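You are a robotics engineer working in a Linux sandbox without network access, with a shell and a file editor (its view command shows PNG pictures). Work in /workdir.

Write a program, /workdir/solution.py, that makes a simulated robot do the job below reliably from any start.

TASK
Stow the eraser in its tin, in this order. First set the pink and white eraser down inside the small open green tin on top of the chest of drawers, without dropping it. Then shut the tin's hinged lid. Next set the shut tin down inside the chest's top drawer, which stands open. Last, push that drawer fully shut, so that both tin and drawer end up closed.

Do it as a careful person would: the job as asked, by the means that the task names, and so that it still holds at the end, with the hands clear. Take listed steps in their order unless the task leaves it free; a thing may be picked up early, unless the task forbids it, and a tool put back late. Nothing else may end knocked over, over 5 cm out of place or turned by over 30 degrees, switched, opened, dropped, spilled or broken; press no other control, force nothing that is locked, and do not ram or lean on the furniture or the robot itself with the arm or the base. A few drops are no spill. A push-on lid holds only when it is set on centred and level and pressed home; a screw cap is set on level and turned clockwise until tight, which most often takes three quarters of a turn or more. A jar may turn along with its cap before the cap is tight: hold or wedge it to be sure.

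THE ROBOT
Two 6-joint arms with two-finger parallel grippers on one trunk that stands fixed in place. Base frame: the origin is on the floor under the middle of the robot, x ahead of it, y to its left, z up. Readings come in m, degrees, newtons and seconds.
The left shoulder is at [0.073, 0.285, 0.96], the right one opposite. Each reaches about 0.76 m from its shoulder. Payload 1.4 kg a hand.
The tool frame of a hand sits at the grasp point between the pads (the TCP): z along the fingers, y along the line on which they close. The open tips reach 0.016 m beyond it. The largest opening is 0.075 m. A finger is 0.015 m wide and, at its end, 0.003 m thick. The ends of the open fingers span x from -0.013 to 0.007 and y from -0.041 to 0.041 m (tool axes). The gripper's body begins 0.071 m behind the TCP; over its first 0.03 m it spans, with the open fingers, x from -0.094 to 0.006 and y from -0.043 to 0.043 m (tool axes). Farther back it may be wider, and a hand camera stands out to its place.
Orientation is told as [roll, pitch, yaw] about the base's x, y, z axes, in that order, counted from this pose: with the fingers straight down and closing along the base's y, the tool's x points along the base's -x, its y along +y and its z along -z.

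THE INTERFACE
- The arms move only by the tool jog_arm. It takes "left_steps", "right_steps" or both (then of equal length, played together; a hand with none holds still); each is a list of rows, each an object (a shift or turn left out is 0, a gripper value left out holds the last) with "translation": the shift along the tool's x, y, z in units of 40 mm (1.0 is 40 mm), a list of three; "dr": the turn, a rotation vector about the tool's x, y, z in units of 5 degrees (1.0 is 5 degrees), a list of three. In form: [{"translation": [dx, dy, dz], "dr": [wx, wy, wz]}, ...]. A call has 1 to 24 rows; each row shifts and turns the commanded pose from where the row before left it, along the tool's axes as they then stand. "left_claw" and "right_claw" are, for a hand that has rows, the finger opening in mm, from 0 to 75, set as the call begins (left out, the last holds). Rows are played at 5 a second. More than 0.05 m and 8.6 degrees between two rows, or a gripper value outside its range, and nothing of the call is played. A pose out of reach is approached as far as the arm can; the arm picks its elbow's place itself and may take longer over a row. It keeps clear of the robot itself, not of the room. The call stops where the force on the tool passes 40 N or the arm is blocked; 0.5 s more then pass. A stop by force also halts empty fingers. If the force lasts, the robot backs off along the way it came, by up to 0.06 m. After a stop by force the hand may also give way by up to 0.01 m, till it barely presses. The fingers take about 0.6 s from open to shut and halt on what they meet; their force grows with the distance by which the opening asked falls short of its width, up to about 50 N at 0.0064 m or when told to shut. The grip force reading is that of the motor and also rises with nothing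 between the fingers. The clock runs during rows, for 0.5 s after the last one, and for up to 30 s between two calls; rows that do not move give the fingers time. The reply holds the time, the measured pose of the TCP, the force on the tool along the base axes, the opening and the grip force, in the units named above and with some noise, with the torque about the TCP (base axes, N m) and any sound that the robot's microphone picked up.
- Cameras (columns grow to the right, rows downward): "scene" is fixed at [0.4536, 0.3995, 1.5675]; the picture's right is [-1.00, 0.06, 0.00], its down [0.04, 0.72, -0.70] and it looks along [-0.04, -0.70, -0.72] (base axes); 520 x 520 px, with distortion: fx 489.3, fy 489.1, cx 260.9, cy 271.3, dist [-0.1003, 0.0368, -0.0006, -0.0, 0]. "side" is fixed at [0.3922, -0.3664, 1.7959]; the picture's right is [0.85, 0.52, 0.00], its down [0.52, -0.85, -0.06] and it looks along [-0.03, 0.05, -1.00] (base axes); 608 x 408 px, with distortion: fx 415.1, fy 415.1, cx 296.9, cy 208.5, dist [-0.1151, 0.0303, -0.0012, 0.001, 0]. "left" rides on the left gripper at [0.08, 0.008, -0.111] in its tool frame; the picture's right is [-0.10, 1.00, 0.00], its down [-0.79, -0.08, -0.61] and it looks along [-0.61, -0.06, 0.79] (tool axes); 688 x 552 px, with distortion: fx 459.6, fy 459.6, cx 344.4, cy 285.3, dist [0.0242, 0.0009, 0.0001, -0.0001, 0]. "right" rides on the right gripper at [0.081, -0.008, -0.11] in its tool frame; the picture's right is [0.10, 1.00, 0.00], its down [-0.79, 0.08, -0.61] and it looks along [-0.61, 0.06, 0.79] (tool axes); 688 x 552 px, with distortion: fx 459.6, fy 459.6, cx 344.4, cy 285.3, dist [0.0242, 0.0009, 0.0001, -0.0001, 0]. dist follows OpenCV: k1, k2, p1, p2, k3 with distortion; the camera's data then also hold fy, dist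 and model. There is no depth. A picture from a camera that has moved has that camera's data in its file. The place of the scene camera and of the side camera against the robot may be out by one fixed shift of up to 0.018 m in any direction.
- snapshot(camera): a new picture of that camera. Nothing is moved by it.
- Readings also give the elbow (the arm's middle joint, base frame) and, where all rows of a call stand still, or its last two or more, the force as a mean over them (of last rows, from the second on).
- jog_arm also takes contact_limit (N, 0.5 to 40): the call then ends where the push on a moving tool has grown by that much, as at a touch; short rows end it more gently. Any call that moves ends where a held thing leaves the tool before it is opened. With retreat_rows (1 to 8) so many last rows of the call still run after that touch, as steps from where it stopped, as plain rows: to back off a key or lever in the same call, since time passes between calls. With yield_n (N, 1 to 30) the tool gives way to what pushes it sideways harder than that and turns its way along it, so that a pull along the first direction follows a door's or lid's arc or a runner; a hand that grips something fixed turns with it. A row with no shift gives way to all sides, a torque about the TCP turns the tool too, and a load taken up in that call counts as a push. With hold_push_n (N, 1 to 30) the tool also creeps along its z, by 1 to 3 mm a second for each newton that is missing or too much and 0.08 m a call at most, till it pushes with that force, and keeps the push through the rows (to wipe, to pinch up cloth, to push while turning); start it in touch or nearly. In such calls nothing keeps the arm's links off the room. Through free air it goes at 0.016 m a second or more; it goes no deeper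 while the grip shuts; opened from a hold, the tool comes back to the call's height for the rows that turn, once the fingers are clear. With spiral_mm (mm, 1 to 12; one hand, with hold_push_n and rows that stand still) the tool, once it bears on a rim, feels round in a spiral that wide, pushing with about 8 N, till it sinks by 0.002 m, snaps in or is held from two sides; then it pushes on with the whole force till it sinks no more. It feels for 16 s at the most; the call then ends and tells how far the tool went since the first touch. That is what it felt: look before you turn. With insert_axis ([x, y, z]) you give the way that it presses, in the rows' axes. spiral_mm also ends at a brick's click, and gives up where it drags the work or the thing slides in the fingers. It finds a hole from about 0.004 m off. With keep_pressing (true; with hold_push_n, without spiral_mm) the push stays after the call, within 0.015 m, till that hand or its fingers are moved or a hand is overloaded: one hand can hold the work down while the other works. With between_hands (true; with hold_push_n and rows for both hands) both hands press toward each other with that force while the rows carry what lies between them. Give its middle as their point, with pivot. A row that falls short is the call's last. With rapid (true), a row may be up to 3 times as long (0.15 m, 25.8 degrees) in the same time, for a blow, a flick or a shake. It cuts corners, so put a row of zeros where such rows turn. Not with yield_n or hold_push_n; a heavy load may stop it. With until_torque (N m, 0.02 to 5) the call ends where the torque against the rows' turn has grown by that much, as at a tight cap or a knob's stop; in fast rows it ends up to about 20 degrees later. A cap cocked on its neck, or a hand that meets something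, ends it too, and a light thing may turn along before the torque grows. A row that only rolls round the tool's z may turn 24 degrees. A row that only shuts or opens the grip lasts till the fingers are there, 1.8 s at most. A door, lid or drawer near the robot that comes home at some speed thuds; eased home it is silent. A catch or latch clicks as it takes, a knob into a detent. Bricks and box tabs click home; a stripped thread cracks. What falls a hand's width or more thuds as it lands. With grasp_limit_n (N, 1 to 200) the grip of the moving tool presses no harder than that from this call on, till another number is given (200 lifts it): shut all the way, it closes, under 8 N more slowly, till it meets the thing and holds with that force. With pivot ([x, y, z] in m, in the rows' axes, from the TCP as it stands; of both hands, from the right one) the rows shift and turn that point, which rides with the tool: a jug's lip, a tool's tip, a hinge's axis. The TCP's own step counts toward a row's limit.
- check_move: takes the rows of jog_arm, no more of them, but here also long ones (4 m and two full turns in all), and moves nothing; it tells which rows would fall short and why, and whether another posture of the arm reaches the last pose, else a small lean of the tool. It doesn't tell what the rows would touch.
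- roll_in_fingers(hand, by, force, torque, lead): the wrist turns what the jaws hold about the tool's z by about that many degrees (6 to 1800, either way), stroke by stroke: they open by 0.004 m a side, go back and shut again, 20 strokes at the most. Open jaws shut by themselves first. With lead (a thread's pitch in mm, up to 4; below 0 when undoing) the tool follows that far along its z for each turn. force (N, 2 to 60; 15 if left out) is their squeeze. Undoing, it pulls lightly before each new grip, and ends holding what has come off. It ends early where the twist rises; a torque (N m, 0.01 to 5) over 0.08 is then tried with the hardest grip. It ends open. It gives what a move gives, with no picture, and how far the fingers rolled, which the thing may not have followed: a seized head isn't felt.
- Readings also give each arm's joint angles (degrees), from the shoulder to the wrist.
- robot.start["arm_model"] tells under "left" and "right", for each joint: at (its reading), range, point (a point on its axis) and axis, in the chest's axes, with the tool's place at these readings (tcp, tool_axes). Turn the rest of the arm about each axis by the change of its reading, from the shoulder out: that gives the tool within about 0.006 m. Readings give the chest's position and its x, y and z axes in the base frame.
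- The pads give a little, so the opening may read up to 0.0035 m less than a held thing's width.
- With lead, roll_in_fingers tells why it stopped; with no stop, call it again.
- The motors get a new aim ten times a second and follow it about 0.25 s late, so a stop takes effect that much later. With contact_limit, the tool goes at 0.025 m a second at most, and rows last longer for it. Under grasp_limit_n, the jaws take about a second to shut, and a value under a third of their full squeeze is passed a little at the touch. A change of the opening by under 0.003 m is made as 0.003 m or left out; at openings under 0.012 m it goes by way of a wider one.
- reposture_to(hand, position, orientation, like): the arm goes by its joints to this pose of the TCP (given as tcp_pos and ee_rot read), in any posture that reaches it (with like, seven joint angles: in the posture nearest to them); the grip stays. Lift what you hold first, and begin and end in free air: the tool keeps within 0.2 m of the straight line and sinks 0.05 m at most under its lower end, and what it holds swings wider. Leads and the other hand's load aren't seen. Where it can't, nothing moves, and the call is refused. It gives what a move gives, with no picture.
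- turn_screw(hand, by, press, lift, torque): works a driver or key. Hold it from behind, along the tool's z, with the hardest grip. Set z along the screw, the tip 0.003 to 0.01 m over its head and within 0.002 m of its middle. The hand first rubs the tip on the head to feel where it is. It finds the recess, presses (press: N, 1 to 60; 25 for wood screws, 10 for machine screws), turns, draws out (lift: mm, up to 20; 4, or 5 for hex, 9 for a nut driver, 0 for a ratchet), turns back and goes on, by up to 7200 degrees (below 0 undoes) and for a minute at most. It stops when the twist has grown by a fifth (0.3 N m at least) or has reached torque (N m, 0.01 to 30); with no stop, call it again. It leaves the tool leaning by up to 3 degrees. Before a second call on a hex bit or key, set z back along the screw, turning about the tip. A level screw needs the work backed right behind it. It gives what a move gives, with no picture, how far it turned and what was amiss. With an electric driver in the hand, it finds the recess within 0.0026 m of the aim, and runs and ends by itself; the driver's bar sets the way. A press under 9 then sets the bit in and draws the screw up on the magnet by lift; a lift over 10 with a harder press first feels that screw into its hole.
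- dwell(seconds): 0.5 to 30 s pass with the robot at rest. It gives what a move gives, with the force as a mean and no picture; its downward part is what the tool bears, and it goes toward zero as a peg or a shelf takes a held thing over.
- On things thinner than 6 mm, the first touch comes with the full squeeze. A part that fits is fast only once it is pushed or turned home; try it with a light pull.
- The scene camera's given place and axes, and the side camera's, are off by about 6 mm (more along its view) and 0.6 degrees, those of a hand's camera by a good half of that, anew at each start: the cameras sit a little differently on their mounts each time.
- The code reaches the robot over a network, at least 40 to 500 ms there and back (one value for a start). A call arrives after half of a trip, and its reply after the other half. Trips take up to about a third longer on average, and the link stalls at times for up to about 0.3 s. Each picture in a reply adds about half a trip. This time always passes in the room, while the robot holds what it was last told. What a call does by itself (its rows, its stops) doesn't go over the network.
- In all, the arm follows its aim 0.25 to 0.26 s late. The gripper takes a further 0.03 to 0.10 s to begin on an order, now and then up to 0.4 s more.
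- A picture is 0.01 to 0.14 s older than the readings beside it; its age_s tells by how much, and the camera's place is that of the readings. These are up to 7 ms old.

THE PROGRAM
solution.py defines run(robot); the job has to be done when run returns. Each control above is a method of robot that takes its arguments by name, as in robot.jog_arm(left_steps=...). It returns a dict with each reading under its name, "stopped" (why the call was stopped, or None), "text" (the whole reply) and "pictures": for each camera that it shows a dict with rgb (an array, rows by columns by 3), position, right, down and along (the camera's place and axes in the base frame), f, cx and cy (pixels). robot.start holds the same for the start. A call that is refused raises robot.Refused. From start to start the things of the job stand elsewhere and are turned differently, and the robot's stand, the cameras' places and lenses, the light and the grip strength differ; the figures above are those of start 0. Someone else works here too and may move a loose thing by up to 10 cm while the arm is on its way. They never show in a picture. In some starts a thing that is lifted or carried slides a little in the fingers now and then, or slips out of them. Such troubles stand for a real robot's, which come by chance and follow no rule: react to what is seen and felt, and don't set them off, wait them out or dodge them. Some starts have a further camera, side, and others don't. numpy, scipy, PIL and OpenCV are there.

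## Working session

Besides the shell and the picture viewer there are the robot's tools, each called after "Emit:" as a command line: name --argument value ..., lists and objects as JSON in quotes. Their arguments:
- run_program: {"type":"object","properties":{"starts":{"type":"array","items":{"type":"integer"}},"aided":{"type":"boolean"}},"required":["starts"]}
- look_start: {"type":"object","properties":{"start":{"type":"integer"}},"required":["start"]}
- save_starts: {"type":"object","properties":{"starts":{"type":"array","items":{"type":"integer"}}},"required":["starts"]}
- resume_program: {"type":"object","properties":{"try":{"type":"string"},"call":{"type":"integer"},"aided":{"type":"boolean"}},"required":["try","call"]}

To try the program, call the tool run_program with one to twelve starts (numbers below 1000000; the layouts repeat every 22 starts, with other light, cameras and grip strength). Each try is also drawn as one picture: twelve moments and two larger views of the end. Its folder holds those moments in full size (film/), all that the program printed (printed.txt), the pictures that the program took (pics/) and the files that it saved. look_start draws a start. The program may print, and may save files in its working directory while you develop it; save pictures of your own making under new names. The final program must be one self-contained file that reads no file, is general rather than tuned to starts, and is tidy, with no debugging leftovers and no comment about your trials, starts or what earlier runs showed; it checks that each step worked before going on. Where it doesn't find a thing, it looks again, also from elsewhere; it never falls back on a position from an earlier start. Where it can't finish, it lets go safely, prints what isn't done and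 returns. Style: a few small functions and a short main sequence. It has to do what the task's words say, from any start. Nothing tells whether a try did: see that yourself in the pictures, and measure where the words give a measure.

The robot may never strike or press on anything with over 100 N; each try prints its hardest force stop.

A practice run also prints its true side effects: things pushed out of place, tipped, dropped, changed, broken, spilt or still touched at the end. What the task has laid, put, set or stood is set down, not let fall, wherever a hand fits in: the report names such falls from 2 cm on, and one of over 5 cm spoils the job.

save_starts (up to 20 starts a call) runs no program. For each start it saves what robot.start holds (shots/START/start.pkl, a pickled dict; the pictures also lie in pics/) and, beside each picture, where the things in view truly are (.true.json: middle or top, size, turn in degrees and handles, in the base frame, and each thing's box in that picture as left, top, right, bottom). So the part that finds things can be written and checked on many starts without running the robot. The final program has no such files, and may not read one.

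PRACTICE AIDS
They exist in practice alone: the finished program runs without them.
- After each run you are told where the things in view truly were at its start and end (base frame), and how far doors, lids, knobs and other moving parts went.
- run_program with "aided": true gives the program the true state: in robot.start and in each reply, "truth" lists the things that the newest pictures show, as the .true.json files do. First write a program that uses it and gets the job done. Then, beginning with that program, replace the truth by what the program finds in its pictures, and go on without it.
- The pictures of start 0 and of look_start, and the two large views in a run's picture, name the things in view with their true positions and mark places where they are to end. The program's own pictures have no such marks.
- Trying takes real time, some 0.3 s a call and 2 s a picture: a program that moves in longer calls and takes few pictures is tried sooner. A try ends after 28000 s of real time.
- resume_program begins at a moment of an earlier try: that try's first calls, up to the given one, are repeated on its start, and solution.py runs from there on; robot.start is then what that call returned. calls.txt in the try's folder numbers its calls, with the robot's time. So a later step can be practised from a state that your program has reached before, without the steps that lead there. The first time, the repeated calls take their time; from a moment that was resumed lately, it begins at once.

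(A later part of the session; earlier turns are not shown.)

```bash
cd /workdir && wc -l src/*.py dev/hook.py && cat dev/mk.sh && cat dev/hook.py
```

```text
  165 src/a_geom.py
  109 src/b_vision.py
  108 src/c_match.py
  241 src/d_scene.py
  185 src/e_arm.py
  144 src/f_plans.py
  297 src/g_job.py
   64 dev/hook.py
 1313 total
#!/bin/bash
cd /workdir; cat src/[a-z]_*.py > dev/sol.py; cat dev/sol.py dev/hook.py > solution.py; python -m py_compile solution.py


# ======== DEV HOOKS
import pickle as _pk, time as _t, traceback as _tb, sys as _sys
np.set_printoptions(precision=1, suppress=True, linewidth=220)
_F = open('log.txt', 'w'); _N = [0]; _J = [None]; _REC = []; _TR = {}
def _log(*a): print(*a, file=_F, flush=True)
def _where(): return '>'.join(f.name for f in _tb.extract_stack()[:-2] if f.filename == _tb.extract_stack()[-1].filename and not f.name.startswith('_') and f.name not in ('run', '<module>'))
def _draw(S, p, z=1):
    im = np.clip(p.rgb[..., ::-1] * 1.4 * (0.7 + 0.3 * p.clear[..., None]), 0, 255).astype(np.uint8)
    names = [n for n in SHAPES if n in S.known and not (n == S.held and p.camera in ROW)]; F = S.frames(p, S.mean, names)
    for n in names:
        for f, (_, b) in zip(F[n], parts(n, S[n])):
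            L = carry(f, b.points)
            if L[:, 2].min() > .03: cv2.polylines(im, [cv2.convexHull(np.int32(p.pixels(L) * 8))], True, (255, 255, 0) if n in TRACKED else (255, 0, 255), 1, cv2.LINE_AA, 3)
    for n, (part, pts, inw, found) in getattr(S, 'debug', {}).items():
        for b in found: cv2.circle(im, tuple(np.int32(b * 8)), 8, (0, 0, 255), -1, cv2.LINE_AA, 3)
    return im
def _fmt(v): return '[%.1f %.1f %.1f|%.1f %.1f %.1f|%.1f]' % (*(v[:3] * 1e3), *v[3:])
_upd = Scene.update
def _update(self, p, *a, **k):
    self.debug = {}; self.fit = {}; self.costs = []; t = _t.time(); r = _upd(self, p, *a, **k); _N[0] += 1
    cv2.imwrite('o%02d.jpg' % _N[0], _draw(self, p))
    _log('PIC', _N[0], p.camera, _where(), '%.1fs' % (_t.time() - t), 'seen', sorted(self.seen), 'steady', sorted(self.steady), self.costs, ' '.join(f'{n[0]}{v[1]}/{v[0]}' for n, v in self.fit.items()), ' '.join(f'{n[0]}{v:.2f}' for n, v in self.scores.items()))
    _log('     tin', _fmt(self['tin']), 'er', _fmt(self['eraser']), 'open %.4f' % self['chest'][6], 'dq', self['joints'][:6], 'mt', self['mount'][:3] * 1e3, 'vw', self['view'][:3] * 1e3)
    return r
Scene.update = _update
_fol = Arm.follow
def _follow(self, w, *a, **k):
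    r = _fol(self, w, *a, **k); S = _J[0].scene
    if len(w) and S.arm is self:
        C = inv(S.frame('chest')); e = (C @ self.tool)[:3, 3] - (C @ links(self.hand, w[-1])[-1])[:3, 3]; T = S.tool()
        _log('MOV', _where(), 't%.0f' % self.clock, 'ok' if r else 'STOP', 'at', T[:3, 3] * 1e3, unpose(T @ DOWN)[3:], 'err', e * 1e3, 'F', C[:3, :3] @ self.force, 'w %.1f' % (self.width * 1e3), 'q', self.q.round(), 'b', self.bias)
    return r
Arm.follow = _follow
_rd = Arm.read
def _read(self, r):
    _rd(self, r); self.clock = r['clock']
    if r.get('stopped'): _log('   STOPPED', r['stopped'])
    for l in r.get('text', '').split('\n'):
        if any(k in l.lower() for k in ('sound', 'heard', 'click', 'thud', 'short')): _log('   TEXT', l[:200])
Arm.read = _read
_gr = Arm.grip
def _grip(self, *a, **k):
    r = _gr(self, *a, **k); _log('GRIP', _where(), a, 'w %.1f' % (self.width * 1e3)); return r
Arm.grip = _grip
_ji = Job.__init__
def _jinit(self, robot): _J[0] = self; _ji(self, robot)
Job.__init__ = _jinit
class _Robot:
    def __init__(s, r): s._r = r; s.start = r.start; s.Refused = r.Refused; _REC.append(('start', {}, r.start))
    def __getattr__(s, n):
        def f(**k):
            r = getattr(s._r, n)(**k); _REC.append((n, k, r)); S = _J[0].scene
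            if n == 'snapshot' and 'truth' in r and 'chest' in S.known:
                tr = r['truth']; tr = tr.get('things', tr) if isinstance(tr, dict) else tr
                _log('  TRUE', *[f"{t['name']}: {t.get('centre')} yaw {t.get('yaw')} tilt {t.get('tilt')};" if 'now' not in t else f"{t['name']}: {t['now']};" for t in tr if 'top' not in t and 'towel' not in t['name']])
            return r
        return f
_run = run
def run(robot):
    try: _run(_Robot(robot))
    except Exception: _log(_tb.format_exc()); print(_tb.format_exc()[-600:])
    finally: _pk.dump(_REC, open('rec.pkl', 'wb'))
```

```bash
cd /workdir && cat src/a_geom.py src/b_vision.py
```

```text
"""Stow the eraser in its tin, shut the lid, set the tin in the drawer and push the drawer shut.

Lengths are in metres and angles in degrees; a pose is a 4 x 4 matrix.
"""
import itertools
import math

import cv2
import numpy as np
from scipy.spatial.transform import Rotation


# ---------------------------------------------------------------- geometry

def pose(x=0.0, y=0.0, z=0.0, roll=0.0, pitch=0.0, yaw=0.0):
    """A shift, and turns about the fixed x, y and z axes in that order."""
    a, b, c = math.radians(roll), math.radians(pitch), math.radians(yaw)
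    sa, ca, sb, cb, sc, cc = math.sin(a), math.cos(a), math.sin(b), math.cos(b), math.sin(c), math.cos(c)
    return np.array([[cb * cc, sa * sb * cc - ca * sc, ca * sb * cc + sa * sc, x],
                     [cb * sc, sa * sb * sc + ca * cc, ca * sb * sc - sa * cc, y],
                     [-sb, sa * cb, ca * cb, z],
                     [0.0, 0.0, 0.0, 1.0]])


def unpose(frame):
    return np.r_[frame[:3, 3], Rotation.from_matrix(frame[:3, :3]).as_euler("xyz", degrees=True)]


def carry(frame, points):
    return np.asarray(points) @ frame[:3, :3].T + frame[:3, 3]


def step_between(a, b):
    """Shift and rotation vector that lead from pose a to pose b, in a's axes."""
    step = inv(a) @ b
    return step[:3, 3], np.degrees(cv2.Rodrigues(step[:3, :3].copy())[0].ravel())


def up(frame, height):
    return pose(z=height) @ frame


def ramp(value, zero, one):
    return np.clip((value - zero) / (one - zero), 0, 1)


def wrap(angle, period=360):
    return (angle + period / 2) % period - period / 2


inv = np.linalg.inv
DOWN = pose(pitch=180)


class Box:
    """A box with rounded upright corners and, if asked, a rounded foot and brim."""

    def __init__(self, xs, ys, zs, corner=0.0, foot=0.0, brim=0.0):
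        self.centre = np.mean([xs, ys, zs], axis=1)
        self.half = np.ptp([xs, ys, zs], axis=1) / 2
        self.corner = corner
        around = np.radians(np.linspace(0, 90, 4) + np.c_[0:360:90]).ravel()
        quarter = np.repeat([[1, 1], [-1, 1], [-1, -1], [1, -1]], 4, axis=0)
        rings = []
        for side, radius in ((-1, foot), (1, brim)):
            for tilt in np.radians([0, 45, 90]):
                out = (corner - radius * (1 - np.sin(tilt))) * np.c_[np.cos(around), np.sin(around)]
                height = side * (self.half[2] - radius * (1 - np.cos(tilt)))
                rings.append(np.c_[quarter * (self.half[:2] - corner) + out, np.full(16, height)])
        self.points = self.centre + np.unique(np.vstack(rings).round(6), axis=0)

    def distance(self, points):
        """Distance of the points from the surface, below zero inside."""
        x, y, z = (np.abs(points - self.centre) - self.half + [self.corner, self.corner, 0]).T
        flat = np.hypot(x.clip(0), y.clip(0)) + np.maximum(x, y).clip(max=0) - self.corner
        return np.hypot(flat.clip(0), z.clip(0)) + np.maximum(flat, z).clip(max=0)


# ---------------------------------------------------------------- shapes of the things

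CHEST_HEIGHT = 0.80
# The chest's frame sits in the middle of its top's front edge, x pointing into the chest.
CHEST_TOP = Box((0, 0.448), (-0.4, 0.4), (-0.019, 0))
DRAWER_FRONT = Box((0.013, 0.030), (-0.39, 0.39), (-0.19, -0.0244))
DRAWER_FLOOR = -0.147
DRAWER_WALLS = [Box((0.030, 0.042), (-0.356, 0.356), (-0.19, -0.055)),
                Box((0.030, 0.4), (-0.356, -0.3435), (-0.19, -0.055)),
                Box((0.030, 0.4), (0.3435, 0.356), (-0.19, -0.055))]
TIN = Box((-0.0369, 0.0369), (-0.0245, 0.0245), (0, 0.026), 0.0076, foot=0.004)
TIN_FLOOR = 0.002
HINGE = pose(0, 0.025, 0.026)
LID = Box((-0.0372, 0.0372), (-0.0499, -0.0001), (0.0005, 0.0083), 0.0035, 0.003, 0.003)
LID_OPEN = 105
ERASER = Box((-0.0275, 0.0275), (-0.012, 0.012), (0, 0.012))
PINK_PART = Box((-0.008, 0.0279), (-0.0121, 0.0121), (0, 0.0126))
SHAPES = {"tin": [TIN], "eraser": [PINK_PART],
          "mug": [Box((-0.04, 0.04), (-0.04, 0.04), (0, 0.095), 0.04), Box((0.04, 0.072), (-0.006, 0.006), (0.02, 0.08))],
          "stapler": [Box((-0.07, 0.07), (-0.015, 0.015), (0.035, 0.053), 0.008)],
          "bowl": [Box((-0.078, 0.078), (-0.078, 0.078), (0, 0.061), 0.078, foot=0.03)]}
TRACKED, HOLLOW = ("tin", "eraser"), ("tin", "mug")


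def parts(name, state):
    """The boxes of a thing, each with its pose. A state is a pose's six numbers and the lid's angle or rubber's squash."""
    frame = pose(*state[:6])
    if name == "tin":
        return [(frame, TIN), (frame @ HINGE @ pose(roll=-state[6]), LID)]
    return [(frame @ np.diag([1, 1 - state[6], 1, 1]), box) for box in SHAPES[name]]


def bulk(name, state):
    """Like parts, but with the whole eraser instead of its pink part."""
    return [(pose(*state[:6]), ERASER)] if name == "eraser" else parts(name, state)


def corners(name, state):
    return np.vstack([carry(frame, box.points) for frame, box in bulk(name, state)])


# ---------------------------------------------------------------- shape of the arm

SHOULDER = {"left": pose(0.06, 0.3, 0.96), "right": pose(0.06, -0.3, 0.96)}
UPPER_ARM, FOREARM, WRIST, TOOL = 0.264, (-0.06, 0.245), 0.074, pose(0.044, 0, 0.1663)
JOINT_RANGE = np.array([[-140, -88, 25, -88, -88, -118], [140, 118, 175, 88, 88, 118]])
FINGER_TIP = 0.0154
# Sections of a finger in the tool frame: z, back and front x, thickness.
FINGER = [(FINGER_TIP, -0.006, 0.0051, 0.0028), (-0.008, -0.029, 0.005, 0.0071),
          (-0.030, -0.060, 0.0065, 0.018), (-0.045, -0.098, 0.0065, 0.025), (-0.07, -0.098, 0.0065, 0.025)]


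def links(hand, q):
    """Poses of the shoulder, elbow, forearm's end, wrist and tool."""
    shoulder = SHOULDER[hand] @ pose(yaw=q[0]) @ pose(0.02, pitch=q[1])
    elbow = shoulder @ pose(z=UPPER_ARM, pitch=q[2])
    forearm = elbow @ pose(FOREARM[0], 0, FOREARM[1], pitch=q[3])
    wrist = forearm @ pose(z=WRIST, roll=q[4])
    return shoulder, elbow, forearm, wrist, wrist @ pose(yaw=q[5]) @ TOOL


def joints_for(hand, tool):
    """Joint angles that give this pose of the tool, or None if it is too far away."""
    wrist = inv(SHOULDER[hand]) @ tool @ inv(TOOL)
    swing = math.degrees(math.atan2(wrist[1, 3], wrist[0, 3]))
    m = pose(yaw=-swing) @ wrist
    lean = math.atan2(m[0, 2], m[2, 2])
    x, z = m[0, 3] - 0.02 - WRIST * math.sin(lean), m[2, 3] - WRIST * math.cos(lean)
    forearm = math.hypot(*FOREARM)
    bend = (x * x + z * z - UPPER_ARM ** 2 - forearm ** 2) / (2 * UPPER_ARM * forearm)
    if abs(bend) >= 1:
        return None
    bend = math.acos(bend)
    lift = math.atan2(x, z) - math.atan2(forearm * math.sin(bend), UPPER_ARM + forearm * math.cos(bend))
    bend -= math.atan2(*FOREARM)
    angles = [lift, bend, lean - lift - bend, -math.asin(np.clip(m[1, 2], -1, 1)), math.atan2(m[1, 0], m[1, 1])]
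    return np.r_[swing, np.degrees(angles[:2]), wrap(np.degrees(angles[2:]))]


def finger_corners(side, width, sections):
    return np.array([[x, side * (width / 2 + y), z] for z, back, front, thickness in sections
                     for x in (back, front) for y in (0, thickness)])


def fingertips(width):
    return np.vstack([finger_corners(side, width, FINGER[:2]) for side in (-1, 1)])


# ---------------------------------------------------------------- pictures

class Picture:
    """A camera picture with its lens, its stated pose and a map of each thing's colour."""

    def __init__(self, camera, data):
        self.camera = camera
        self.frame = np.vstack([np.c_[data["right"], data["down"], data["along"], data["position"]], [0, 0, 0, 1]])
        self.focal = np.array([data["f"], data.get("fy", data["f"])])
        self.middle = np.array([data["cx"], data["cy"]])
        self.dist = np.array(data.get("dist", np.zeros(5)), float)
        self.rgb = cv2.GaussianBlur(data["rgb"].astype(np.float32), (0, 0), 0.8)
        self.size = np.array(self.rgb.shape[1::-1])
        self.clear = np.ones(self.rgb.shape[:2], np.float32)
        self.colour = colour_maps(cv2.GaussianBlur(self.rgb, (0, 0), 0.8))

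    def pixels(self, points):
        """Pixels of points given in the camera's frame."""
        x, y = (points[:, :2] / points[:, 2:].clip(0.01)).clip(-2, 2).T
        k1, k2, p1, p2 = self.dist[:4]
        r = x * x + y * y
        gain = 1 + r * (k1 + r * k2)
        return self.middle + self.focal * np.stack([x * gain + 2 * p1 * x * y + p2 * (r + 2 * x * x),
                                                    y * gain + 2 * p2 * x * y + p1 * (r + 2 * y * y)], axis=1)

    def point_at(self, camera, pixel, height):
        """Where the ray of a pixel comes down to a height, seen from this pose of the camera."""
        flat = cv2.undistortPoints(np.reshape((pixel - self.middle) / self.focal, (1, 1, 2)), np.eye(3), self.dist)
        ray = camera[:3, :3] @ np.r_[flat.ravel(), 1]
        return camera[:3, 3] + ray * (height - camera[2, 3]) / min(ray[2], -0.05)


def colour_maps(rgb):
    """How well each pixel fits each thing, judged against the wood that fills most of a picture."""
    red, green, blue = np.moveaxis(rgb + 4, -1, 0)
    a, b, light = np.log(red / green), np.log(blue / green), rgb.mean(axis=-1)
    bright = light >= np.percentile(light, 55)
    counts, a_bins, b_bins = np.histogram2d(a[bright], b[bright], (30, 45), [(-0.1, 0.2), (-0.5, -0.05)])
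    i, j = np.unravel_index(cv2.GaussianBlur(counts, (0, 0), 1.5).argmax(), counts.shape)
    b = b - float(b_bins[j] + 0.005)
    a = a - float(a_bins[i] + 0.005) + 0.22 * b
    lime, crimson = ramp(1.1 * a - b, -0.06, 0.02), ramp(a, 0.35, 0.55)
    return {"tin": ramp(-a, 0.1, 0.26) * lime,
            "mug": ramp(-a, 0.15, 0.35) * ramp(-b, 0.05, 0.2) * (1 - 0.55 * lime),
            "bowl": ramp(-a, 0.1, 0.2) * ramp(b, 0, 0.1),
            "stapler": crimson,
            "eraser": ramp(a, 0.05, 0.13) * ramp(b, -0.3, -0.2) * (1 - crimson),
            "white": np.log(blue) - 0.7 * np.log(green),
            "finger": -np.log(light + 5),
            "chest": np.log(((red + green) / 2 - blue).clip(0) + 0.1 * light + 4)}


def sample(image, pixels, outside=None):
    x, y = np.moveaxis(np.atleast_2d(pixels).astype(np.float32), -1, 0)
    border = cv2.BORDER_REPLICATE if outside is None else cv2.BORDER_CONSTANT
    return cv2.remap(image, np.atleast_2d(x).copy(), np.atleast_2d(y).copy(), cv2.INTER_LINEAR, None, border, outside or 0)


def paint(image, pixels, value):
    cv2.fillConvexPoly(image, cv2.convexHull(np.int32(pixels * 8)), value, cv2.LINE_8, 3)


def chest_edges(state, eye):
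    """Edges of the chest seen from a point: (how far each rides with the drawer, points, way to the wood)."""
    x, y, _ = carry(inv(pose(*state[:6])), eye)
    depth, width, thickness = 2 * CHEST_TOP.half
    outer, inner, top = DRAWER_FRONT.points[:, 0].min(), DRAWER_FRONT.points[:, 0].max(), DRAWER_FRONT.points[:, 2].max()
    across = np.outer(np.linspace(-0.48, 0.48, 60), [0, width, 0])
    along = np.outer(np.linspace(0.03, 0.97, 30), [depth, 0, 0])
    return [(0, across - [0, 0, thickness * (x < 0)], (1, 0, 0)),
            (0, across[::3] + [depth, 0, 0], (-1, 0, 0)),
            (0, along - [0, width / 2, thickness * (y < -width / 2)], (0, 1, 0)),
            (0, along[::2] + [0, width / 2, -thickness * (y > width / 2)], (0, -1, 0)),
            (1, across + [inner, 0, top], (-1, 0, 0)),
            (1, across[::2] + [outer, 0, top], (1, 0, 0))]


def find_chest(picture, camera, cell=0.005):
    """Search all poses and drawer openings for the one whose edges show best: (score, state)."""
    size, rim = 400, 125
    corner = np.array([0.45, 0.0]) - cell * size / 2
    grid = corner + cell * np.mgrid[:size, :size].reshape(2, -1).T
    slopes, best = {}, (0, None)

    def slope(z):
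        if z not in slopes:
            pixels = picture.pixels(carry(inv(camera), np.c_[grid, np.full(len(grid), CHEST_HEIGHT + z)]))
            wood = sample(picture.colour["chest"], pixels.reshape(size, size, 2))
            seen = sample(picture.clear, pixels.reshape(size, size, 2), 0)
            slopes[z] = np.array(np.gradient(cv2.GaussianBlur(wood, (0, 0), 0.8))) * seen
        return slopes[z]

    for yaw in np.arange(-75, 75, 1.0):
        turn = pose(yaw=yaw)
        votes = np.zeros((2, size - 2 * rim + 60, size - 2 * rim + 60), np.float32)
        for rides, points, way in chest_edges([0.45, 0, CHEST_HEIGHT, 0, 0, yaw], camera[:3, 3]):
            dx, dy = slope(points[0, 2])
            wx, wy, _ = map(float, carry(turn, way))
            edge = np.tanh(15 * (wx * dx + wy * dy - np.abs(wy * dx - wx * dy)).clip(0))
            for i, j in np.rint(carry(turn, points - [0.17 * rides, 0, 0])[:, :2] / cell).astype(int) + rim - 30:
                votes[rides] += edge[i:i + votes.shape[1], j:j + votes.shape[1]] if min(i, j) >= 0 and max(i, j) <= 2 * rim - 60 else 0
        for extra in range(-14, 21):
            i, j = 30 - np.rint(extra * turn[:2, 0]).astype(int)
            total = votes[0, 30:-30, 30:-30] + votes[1, i:i + size - 2 * rim, j:j + size - 2 * rim]
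            if total.max() > best[0]:
                place = corner + cell * (rim + np.array(np.unravel_index(total.argmax(), total.shape)))
                best = total.max(), np.r_[place, CHEST_HEIGHT, 0, 0, yaw, 0.17 + extra * cell]
    return best
```

```bash
cd /workdir && cat src/c_match.py src/d_scene.py
```

```text
def likely_places(picture, camera, name):
    """Places on the chest's top or in its drawer where a patch of about the thing's colour and size shows."""
    box, mask = SHAPES[name][0], np.uint8(picture.colour[name] * picture.clear > 0.5)
    _, _, stats, middles = cv2.connectedComponentsWithStats(cv2.morphologyEx(mask, cv2.MORPH_CLOSE, np.ones((5, 5))))
    for (pixel, area), floor in itertools.product(zip(middles[1:], stats[1:, 4]), (0, DRAWER_FLOOR)):
        x, y, _ = picture.point_at(camera, pixel, box.centre[2])
        point = picture.point_at(camera, pixel, floor + box.centre[2])
        size = area * (np.linalg.norm(point - camera[:3, 3]) / picture.focal[0]) ** 2 / np.prod(2 * box.half[:2])
        in_sight = x < 0.02 and -0.15 < point[0] < 0.15 and name in TRACKED if floor else -0.03 < x < 0.48
        if in_sight and abs(y) < 0.43 and area > 20 and 0.1 < size < 4:
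            yield np.r_[point[:2], floor]


def match_outline(picture, camera, name, states, least_seen):
    """Slide each state's silhouette over the colour map, near where it falls: (score, best state moved there)."""
    eye = inv(camera)
    points = np.vstack([carry(frame, box.points) for frame, box in parts(name, states[0])])
    middle = np.r_[states[0][:2], points[:, 2].mean()]
    pixel = picture.pixels(carry(eye, [middle]))[0]
    zoom = 26 * np.linalg.norm(middle - camera[:3, 3]) / picture.focal[0] / np.linalg.norm(points - middle, axis=1).max()
    window = pixel + (np.dstack(np.mgrid[:112, :112][::-1]) - 56) / zoom
    clear = sample(picture.clear, window, 0)
    patch = (2 * sample(picture.colour[name], window) - 1) * clear
    best = (0, states[0])
    for state in states:
        inside = np.zeros((72, 72), np.float32)
        for frame, box in parts(name, state):
            paint(inside, (picture.pixels(carry(eye @ frame, box.points)) - pixel) * zoom + 36, 1)
        ring = cv2.dilate(inside, np.ones((11, 11))) - inside
        if name in HOLLOW:
            inside -= 0.8 * cv2.erode(inside, np.ones((11, 11)))
        template = (inside / max(inside.sum(), 1) - ring / max(ring.sum(), 1)) / 2
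        seen = cv2.matchTemplate(clear, np.abs(template), cv2.TM_CCORR).clip(least_seen)
        _, score, _, shift = cv2.minMaxLoc(cv2.matchTemplate(patch, template, cv2.TM_CCORR) / seen)
        if score > best[0]:
            best = score, np.r_[picture.point_at(camera, pixel + (np.array(shift) - 20) / zoom, middle[2])[:2], state[2:]]
    return best


def match_any_turn(picture, camera, name, place):
    """The thing's best match near a place, at first in coarse steps of its turn and its lid, then in fine ones."""
    coarse, fine = ((LID_OPEN, 50, 0), range(0, LID_OPEN + 1, 15)) if name == "tin" else ((0,), (0,))
    states = [np.r_[place, 0, 0, yaw, lid] for yaw in range(0, 360, 12) for lid in coarse]
    score, state = match_outline(picture, camera, name, states, 0.9)
    if score < 0.4:
        return score, state
    states = [np.r_[state[:5], state[5] + yaw, lid] for yaw in (0, -4, 4, -8, 8, 180, 176, 184) for lid in fine]
    return match_outline(picture, camera, name, states, 0.9)


def right_way_round(picture, camera, state, last_yaw):
    """The eraser's state, turned round about its pink part if the other end is the white one."""
    other = np.r_[unpose(pose(*state[:6]) @ pose(2 * PINK_PART.centre[0], yaw=180)), 0]
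    spots = np.array([[x, y, 0.012] for x in (-0.023, -0.018, -0.013) for y in (-0.006, 0, 0.006)])
    ends = [picture.pixels(carry(inv(camera) @ pose(*s[:6]), spots)) for s in (state, other)]
    seen = all(sample(picture.clear, end, 0).mean() > 0.6 for end in ends)
    whiteness = [np.median(sample(picture.colour["white"], end)) for end in ends]
    lead = (whiteness[0] - whiteness[1]) * seen + 0.03 * math.cos(math.radians(state[5] - last_yaw))
    return state if lead > 0 else other


def outline(picture, solids):
    """Points along the silhouette of convex solids: (solid's index, point in its frame, inward way in the picture)."""
    hulls, found = [], []
    for frame, points in solids:
        pixels = picture.pixels(carry(frame, points)).astype(np.float32)
        order = cv2.convexHull(pixels, returnPoints=False).ravel()
        order = np.r_[order, order[0]]
        hulls.append((pixels[order], points[order]))
    for index, (pixels, points) in enumerate(hulls):
        steps = np.diff(pixels, axis=0)
        run = np.r_[0, np.cumsum(np.linalg.norm(steps, axis=1))]
        for at in np.arange(1, run[-1], max(3, run[-1] / 100)):
            i = np.searchsorted(run, at) - 1
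            share = (at - run[i]) / (run[i + 1] - run[i])
            pixel = tuple(map(float, pixels[i] + share * steps[i]))
            if all(cv2.pointPolygonTest(other, pixel, True) < -4 for other, _ in hulls if other is not pixels):
                found.append((index, *(points[i] + share * (points[i + 1] - points[i])),
                              *(steps[i, ::-1] * [-1, 1] / (run[i + 1] - run[i]))))
    found = np.reshape(found, (-1, 6))
    return found[:, 0].astype(int), found[:, 1:4], found[:, 4:]


def snap_to_edges(picture, name, clear, pixels, inward, reach):
    """Find the edge near each pixel, after the common shift that suits all best: (edge pixels, which were found)."""
    offsets = np.arange(-reach - 7, reach + 8)
    line = pixels[:, None] + offsets[:, None] * inward[:, None]
    sideways = inward[:, None, ::-1] * [1.5, -1.5]
    rgb, colour = (sum(sample(image, line + k * sideways) for k in (-1, 0, 1)) / 3
                   for image in (picture.rgb, picture.colour[name]))
    slope = np.linalg.norm(rgb[:, 4:-2] - rgb[:, 2:-4], axis=-1)
    strength = np.sqrt(slope * ramp(colour[:, 6:] - colour[:, :-6], 0.1, 0.6))
    clear = sample(clear, line, 0)
    strength *= np.minimum(clear[:, 6:], clear[:, :-6])
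    offsets, rows = offsets[3:-3], np.arange(len(pixels))
    shifts = np.mgrid[-reach:reach + 1, -reach:reach + 1].reshape(2, -1).T
    shifts = shifts[np.linalg.norm(shifts, axis=1) <= reach]
    blurred = cv2.GaussianBlur(strength, (0, 1), 1 + reach / 8)
    votes = blurred[rows, np.rint(shifts @ inward.T).astype(int) + reach + 4].sum(axis=1)
    expected = inward @ shifts[np.argmax(votes * (1 - 0.2 * np.sum(shifts ** 2, axis=1) / reach ** 2))]
    peaks = (slope[:, 1:-1] >= slope[:, :-2]) & (slope[:, 1:-1] >= slope[:, 2:])
    weight = strength[:, 1:-1] * peaks * np.exp(-((offsets[1:-1] - expected[:, None]) / (3 + reach / 3)) ** 2)
    at = weight.argmax(axis=1) + 1
    before, peak, after = (slope[rows, at + k] for k in (-1, 0, 1))
    offset = offsets[at] + np.clip((after - before) / np.maximum(4 * peak - 2 * before - 2 * after, 1e-6), -0.5, 0.5)
    return pixels + offset[:, None] * inward, weight.max(axis=1) > 1.5


# ---------------------------------------------------------------- what is known about the scene

# One row of seven numbers each: errors of the joint readings, of the hand camera's mount, of the single view and of
# the fixed cameras; then the chest in the base frame, and the things in the chest's frame or in the hand that holds them.
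ROWS = ["joints", "mount", "view", "scene", "side", "chest", "tin", "eraser", "mug", "stapler", "bowl"]
ROW = {name: index for index, name in enumerate(ROWS)}
# How far a row may change when a thing is nudged, is moved, slides in the fingers, or has its lid turned.
NUDGED, MOVED = [0.007, 0.007, 0, 0, 0, 8], [0.1, 0.1, 0, 0, 0, 90]
SLID, TURNED = [0.01, 0, 0.01, 0, 15, 0], [0, 0, 0, 0, 0, 0, 40]


def spread(name, sigmas):
    """A covariance with these standard deviations in one row."""
    table = np.zeros((len(ROWS), 7))
    table[ROW[name], :len(sigmas)] = sigmas
    return np.diag(table.ravel() ** 2)


def place_points(frames, part, points):
    return np.einsum("nij,nj->ni", np.array(frames)[part, :3], np.c_[points, np.ones(len(points))])


def distance_moved(name, before, after):
    return np.linalg.norm(corners(name, before) - corners(name, after), axis=1).max()


class Scene:
    """A Kalman filter that fits the things, and the arm's and cameras' errors, to the edges in each picture."""

    def __init__(self):
        self.mean = np.zeros((len(ROWS), 7))
        self.cov = (spread("joints", [3] * 6) + spread("mount", [0.003, 0.003, 0.005] + [0.3] * 3)
                    + spread("scene", [0.015] * 3 + [0.6] * 3) + spread("side", [0.015] * 3 + [0.6] * 3))
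        self.known, self.seen, self.steady, self.shut_away = set(), set(), set(), set()
        self.held = self.arm = None

    def __getitem__(self, name):
        return self.mean[ROW[name]]

    def frame(self, name):
        return pose(*self[name][:6])

    def tool(self):
        return inv(self.frame("chest")) @ links(self.arm.hand, self.arm.q + self["joints"][:6])[-1]

    def reset(self, name, state, sigmas):
        """Start a row's estimate afresh."""
        row = slice(7 * ROW[name], 7 * ROW[name] + 7)
        self.cov[row] = self.cov[:, row] = 0
        self.cov += spread(name, sigmas)
        self.mean[ROW[name]] = state
        self.known.add(name)

    def take(self, name):
        """The thing rides with the hand from now on; the fingers have centred it."""
        x, _, z, roll, pitch, yaw = unpose(inv(self.tool() @ DOWN) @ self.frame(name))
        last, doubt = (0.03, 0.02) if name == "eraser" else (self[name][6], 0)
        self.reset(name, [x, 0, z, roll, pitch, yaw, last],
                   [0.0015, 0.001, 0.0015, 1.5 + abs(roll) / 2, 2, 1.5 + abs(wrap(yaw, 90)) / 2, doubt])
        self.held = name

    def leave(self, floor):
        """The held thing lies on a floor below the hand from now on."""
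        name, self.held = self.held, None
        x, y, _, _, _, yaw = unpose(self.tool() @ DOWN @ self.frame(name))
        last, doubt = (0, 0) if name == "eraser" else (self[name][6], 2)
        self.reset(name, [x, y, floor, 0, 0, yaw, last], [0.004, 0.004, 0.001, 0, 0, 5, doubt])

    def poses(self, picture, mean):
        """True pose of the picture's camera, and of the tool if it carries that camera, in the chest's frame."""
        base, view = inv(pose(*mean[ROW["chest"], :6])), pose(*mean[ROW["view"], :6])
        if picture.camera in ROW:
            return base @ picture.frame @ pose(*mean[ROW[picture.camera], :6]) @ view, None
        true, read = (links(self.arm.hand, self.arm.q + k * mean[ROW["joints"], :6])[-1] for k in (1, 0))
        tool = base @ true @ inv(read) @ picture.frame @ inv(self.arm.mount) @ view
        return tool @ self.arm.mount @ pose(*mean[ROW["mount"], :6]), tool

    def frames(self, picture, mean, names):
        """For each name, the poses of its parts in the camera's frame."""
        camera, tool = self.poses(picture, mean)
        eye, frames = inv(camera), {}
        for name in names:
            if name == "finger":
                frames[name] = [eye @ tool] * 2
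            elif name == "chest":
                frames[name] = [eye, eye @ pose(-mean[ROW[name], 6])]
            else:
                parent = eye @ tool @ DOWN if name == self.held else eye
                frames[name] = [parent @ frame for frame, _ in parts(name, mean[ROW[name]])]
        return frames

    def hide_hand(self, picture):
        """Mark what the fingers and the held thing cover. Returns the masks for these two themselves."""
        camera, tool = self.poses(picture, self.mean)
        eye, hidden = inv(camera) @ tool, np.zeros(picture.clear.shape, np.uint8)
        grow = np.ones((11, 11) if "finger" in self.known else (41, 41))
        for side, i in itertools.product((-1, 1), range(3)):
            paint(hidden, picture.pixels(carry(eye, finger_corners(side, self.arm.width, FINGER[i:i + 2]))), 1)
        hidden[410:] = hidden[:12, 290:400] = 1
        masks = {"finger": np.ones_like(picture.clear), self.held: np.float32(1 - cv2.dilate(hidden, grow))}
        if self.held:
            for frame, box in bulk(self.held, self[self.held]):
                paint(hidden, picture.pixels(carry(eye @ DOWN @ frame, box.points)), 1)
        picture.clear[:] = 1 - cv2.dilate(hidden, grow)
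        return masks

    def spot(self, picture, name):
        """Search the picture for a thing, where it was and at each patch of its colour: (score, state)."""
        camera, _ = self.poses(picture, self.mean)
        last, found = self[name], [(0, self[name])]
        if name in self.known and carry(inv(camera), last[:3])[2] > 0.05:
            score, state = match_outline(picture, camera, name, [last + [0, 0, 0, 0, 0, yaw, 0] for yaw in (0, -6, 6)], 0.45)
            found.append((score + 0.08 if distance_moved(name, last, state) < 0.015 else 0, state))
        if found[-1][0] < 0.95:
            found += [match_any_turn(picture, camera, name, place) for place in likely_places(picture, camera, name)]
        score, state = max(found, key=lambda match: match[0])
        if name == "eraser":
            state = right_way_round(picture, camera, state, last[5])
        period = 180 if name == "tin" and state[6] < 8 else 360
        return score, np.r_[state[:5], last[5] + wrap(state[5] - last[5], period), state[6]]

    def first_guess(self, picture, trusted):
        """Spot the things: (their names, estimate with them where they show, what may have changed since last time)."""
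        starts, doubts = {}, []
        self.scores = {}
        for name in sorted(SHAPES.keys() - self.shut_away - {self.held}):
            score, state = self.spot(picture, name)
            self.scores[name] = score
            if name not in TRACKED:
                if score > (0.65 if name in self.known else 0.45):
                    self.reset(name, state, [])
            elif score > 0.68:
                starts[name] = state
                if name not in self.known or abs(state[2] - self[name][2]) > 0.05:
                    self.reset(name, state, MOVED + [10 * (name == "tin")])
                elif name not in trusted:
                    doubts.append(spread(name, NUDGED if distance_moved(name, self[name], state) < 0.015 else MOVED))
                    doubts += [spread(name, TURNED)] * int(abs(state[6] - self[name][6]) > 7)
        guess = np.array([starts.get(name, self[name]) for name in ROWS])
        if self.held and picture.camera not in ROW:
            return [*starts, self.held], guess, doubts + [spread(self.held, SLID)]
        return list(starts), guess, doubts

    def edge_points(self, picture, name, frames):
        """Points on the edges that a thing should show: (part, point in that part's frame, inward way in the picture)."""
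        if name == "chest":
            edges = chest_edges(np.zeros(6), inv(frames[0])[:3, 3])
            part = np.concatenate([[rides] * len(points) for rides, points, _ in edges])
            points = np.vstack([points for _, points, _ in edges])
            ways = np.vstack([[way] * len(points) for _, points, way in edges])
            pixels, along, across = (picture.pixels(place_points(frames, part, points + 0.001 * step))
                                     for step in (0, np.cross(ways, [0, 0, 1]), ways))
            inward = (along - pixels)[:, ::-1] * [1, -1]
            inward *= np.sign(np.sum(inward * (across - pixels), axis=1))[:, None]
            return part, points, inward / (np.linalg.norm(inward, axis=1)[:, None] + 1e-9)
        solids = ([finger_corners(side, self.arm.width, FINGER[:2]) for side in (-1, 1)] if name == "finger"
                  else [box.points for _, box in parts(name, self[name])])
        part, points, inward = outline(picture, list(zip(frames, solids)))
        keep = points[:, 2] > (-0.006 if name == "finger" else -1)
        if name == "eraser":
            # Towards the white end, only the pink part's top edge shows.
            seam = points[:, 0] < PINK_PART.points[:, 0].min() + 1e-5
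            keep = ~seam | (np.abs(points[:, 1]) < PINK_PART.half[1] - 1e-5)
            points[seam, 2] = PINK_PART.points[:, 2].max()
        return part[keep], points[keep], inward[keep]

    def marks(self, picture, name, frames, clear, reach):
        """Pair points on a thing's edges with the edges in the picture: (part, point, way across, pixel found)."""
        part, points, inward = self.edge_points(picture, name, frames)
        local = place_points(frames, part, points)
        pixels = picture.pixels(local)
        keep = (local[:, 2] > 0.05) & np.all((pixels > 0) & (pixels < picture.size), axis=1)
        if keep.any():
            pixels[keep], keep[keep.copy()] = snap_to_edges(picture, name, clear, pixels[keep], inward[keep], reach)
        return part[keep], points[keep], inward[keep], pixels[keep]

    def measure(self, picture, mean, names, masks, reach):
        """Misfit of the edges at this estimate, its slope against the estimate, and whose edge each is."""
        frames = self.frames(picture, mean, names)
        wide = {"finger": 3, self.held: 3, "chest": 3} if reach > 4 else {}
        marks = {name: self.marks(picture, name, frames[name], masks.get(name, picture.clear), reach * wide.get(name, 1))
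                 for name in names}

        def misfit(estimate):
            frames = self.frames(picture, estimate, names)
            return np.concatenate([np.sum((picture.pixels(place_points(frames[name], part, points)) - found) * inward, axis=1)
                                   for name, (part, points, inward, found) in marks.items()])

        error = misfit(mean)
        slope = np.zeros((len(error), mean.size))
        for index in np.flatnonzero(np.diag(self.cov)):
            nudged = mean.copy()
            nudged.flat[index] += 1e-5
            slope[:, index] = (misfit(nudged) - error) / 1e-5
        self.debug = marks
        return error, slope, np.repeat(names, [len(mark[0]) for mark in marks.values()])

    def solve(self, doubts, guess, error, slope):
        """The Kalman step with these doubts added to the prior: (cost, mean, covariance)."""
        cov = self.cov + sum(doubts)
        surprise = -error - slope @ (self.mean - guess).ravel()
        basis, slope = np.linalg.qr(slope)
        surprise = basis.T @ surprise
        total = inv(slope @ cov @ slope.T + np.eye(len(slope)))
        gain = cov @ slope.T @ total
        keep = np.eye(len(cov)) - gain @ slope
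        cost = surprise @ total @ surprise + 15 * len(doubts)
        return cost, self.mean + (gain @ surprise).reshape(guess.shape), keep @ cov @ keep.T + gain @ gain.T

    def update(self, picture, trusted=frozenset()):
        """Take in a picture. Afterwards `seen` holds what it showed and `steady` what of that had not moved."""
        on_hand = picture.camera not in ROW
        self.reset("view", 0, [0.0012] * 3 + [0.25] * 3)
        self.cov += spread("joints", [0.1 * on_hand] * 6)
        masks = self.hide_hand(picture) if on_hand else {}
        things, guess, doubts = self.first_guess(picture, trusted)
        names = things + ["finger"] * (on_hand and "finger" not in self.known)
        self.seen = self.steady = set()
        for reach, scale in ((12, 4), (10, 3), (8, 2), (4, 1), (3, 0.7)):
            error, slope, owner = self.measure(picture, guess, names + ["chest"] * (reach < 12 or not things), masks, reach)
            if len(error) < 10:
                return
            counts = np.sum(owner == owner[:, None], axis=1)
            weight = 1 / ((1 + (owner == "chest")) * np.sqrt(1 + counts / 40))
            left = error * (reach <= 4)
            for _ in range(3):
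                robust = weight / np.sqrt(1 + (left / scale) ** 2)
                rows = error * robust, slope * robust[:, None]
                left = error + slope @ (self.solve(doubts, guess, *rows)[1] - guess).ravel()
            choices = itertools.chain(*(itertools.combinations(doubts, n) for n in range(len(doubts) + 1)))
            cost, guess, cov = min((self.solve(choice, guess, *rows) for choice in choices), key=lambda fit: fit[0])
        fits = {name: np.sum((owner == name) & (np.abs(left) < 1.2)) for name in set(owner)}
        self.fit = {name: (int(np.sum(owner == name)), int(fits[name])) for name in fits}
        self.costs = int(cost)
        self.seen = {name for name in fits if fits[name] > (10 if on_hand else 5)}
        self.steady = {name for name in self.seen & set(things) if distance_moved(name, self[name], guess[ROW[name]]) < 0.005}
        self.mean, self.cov = guess, cov
        if fits.get("finger", 0) > 50:
            self.known.add("finger")
```

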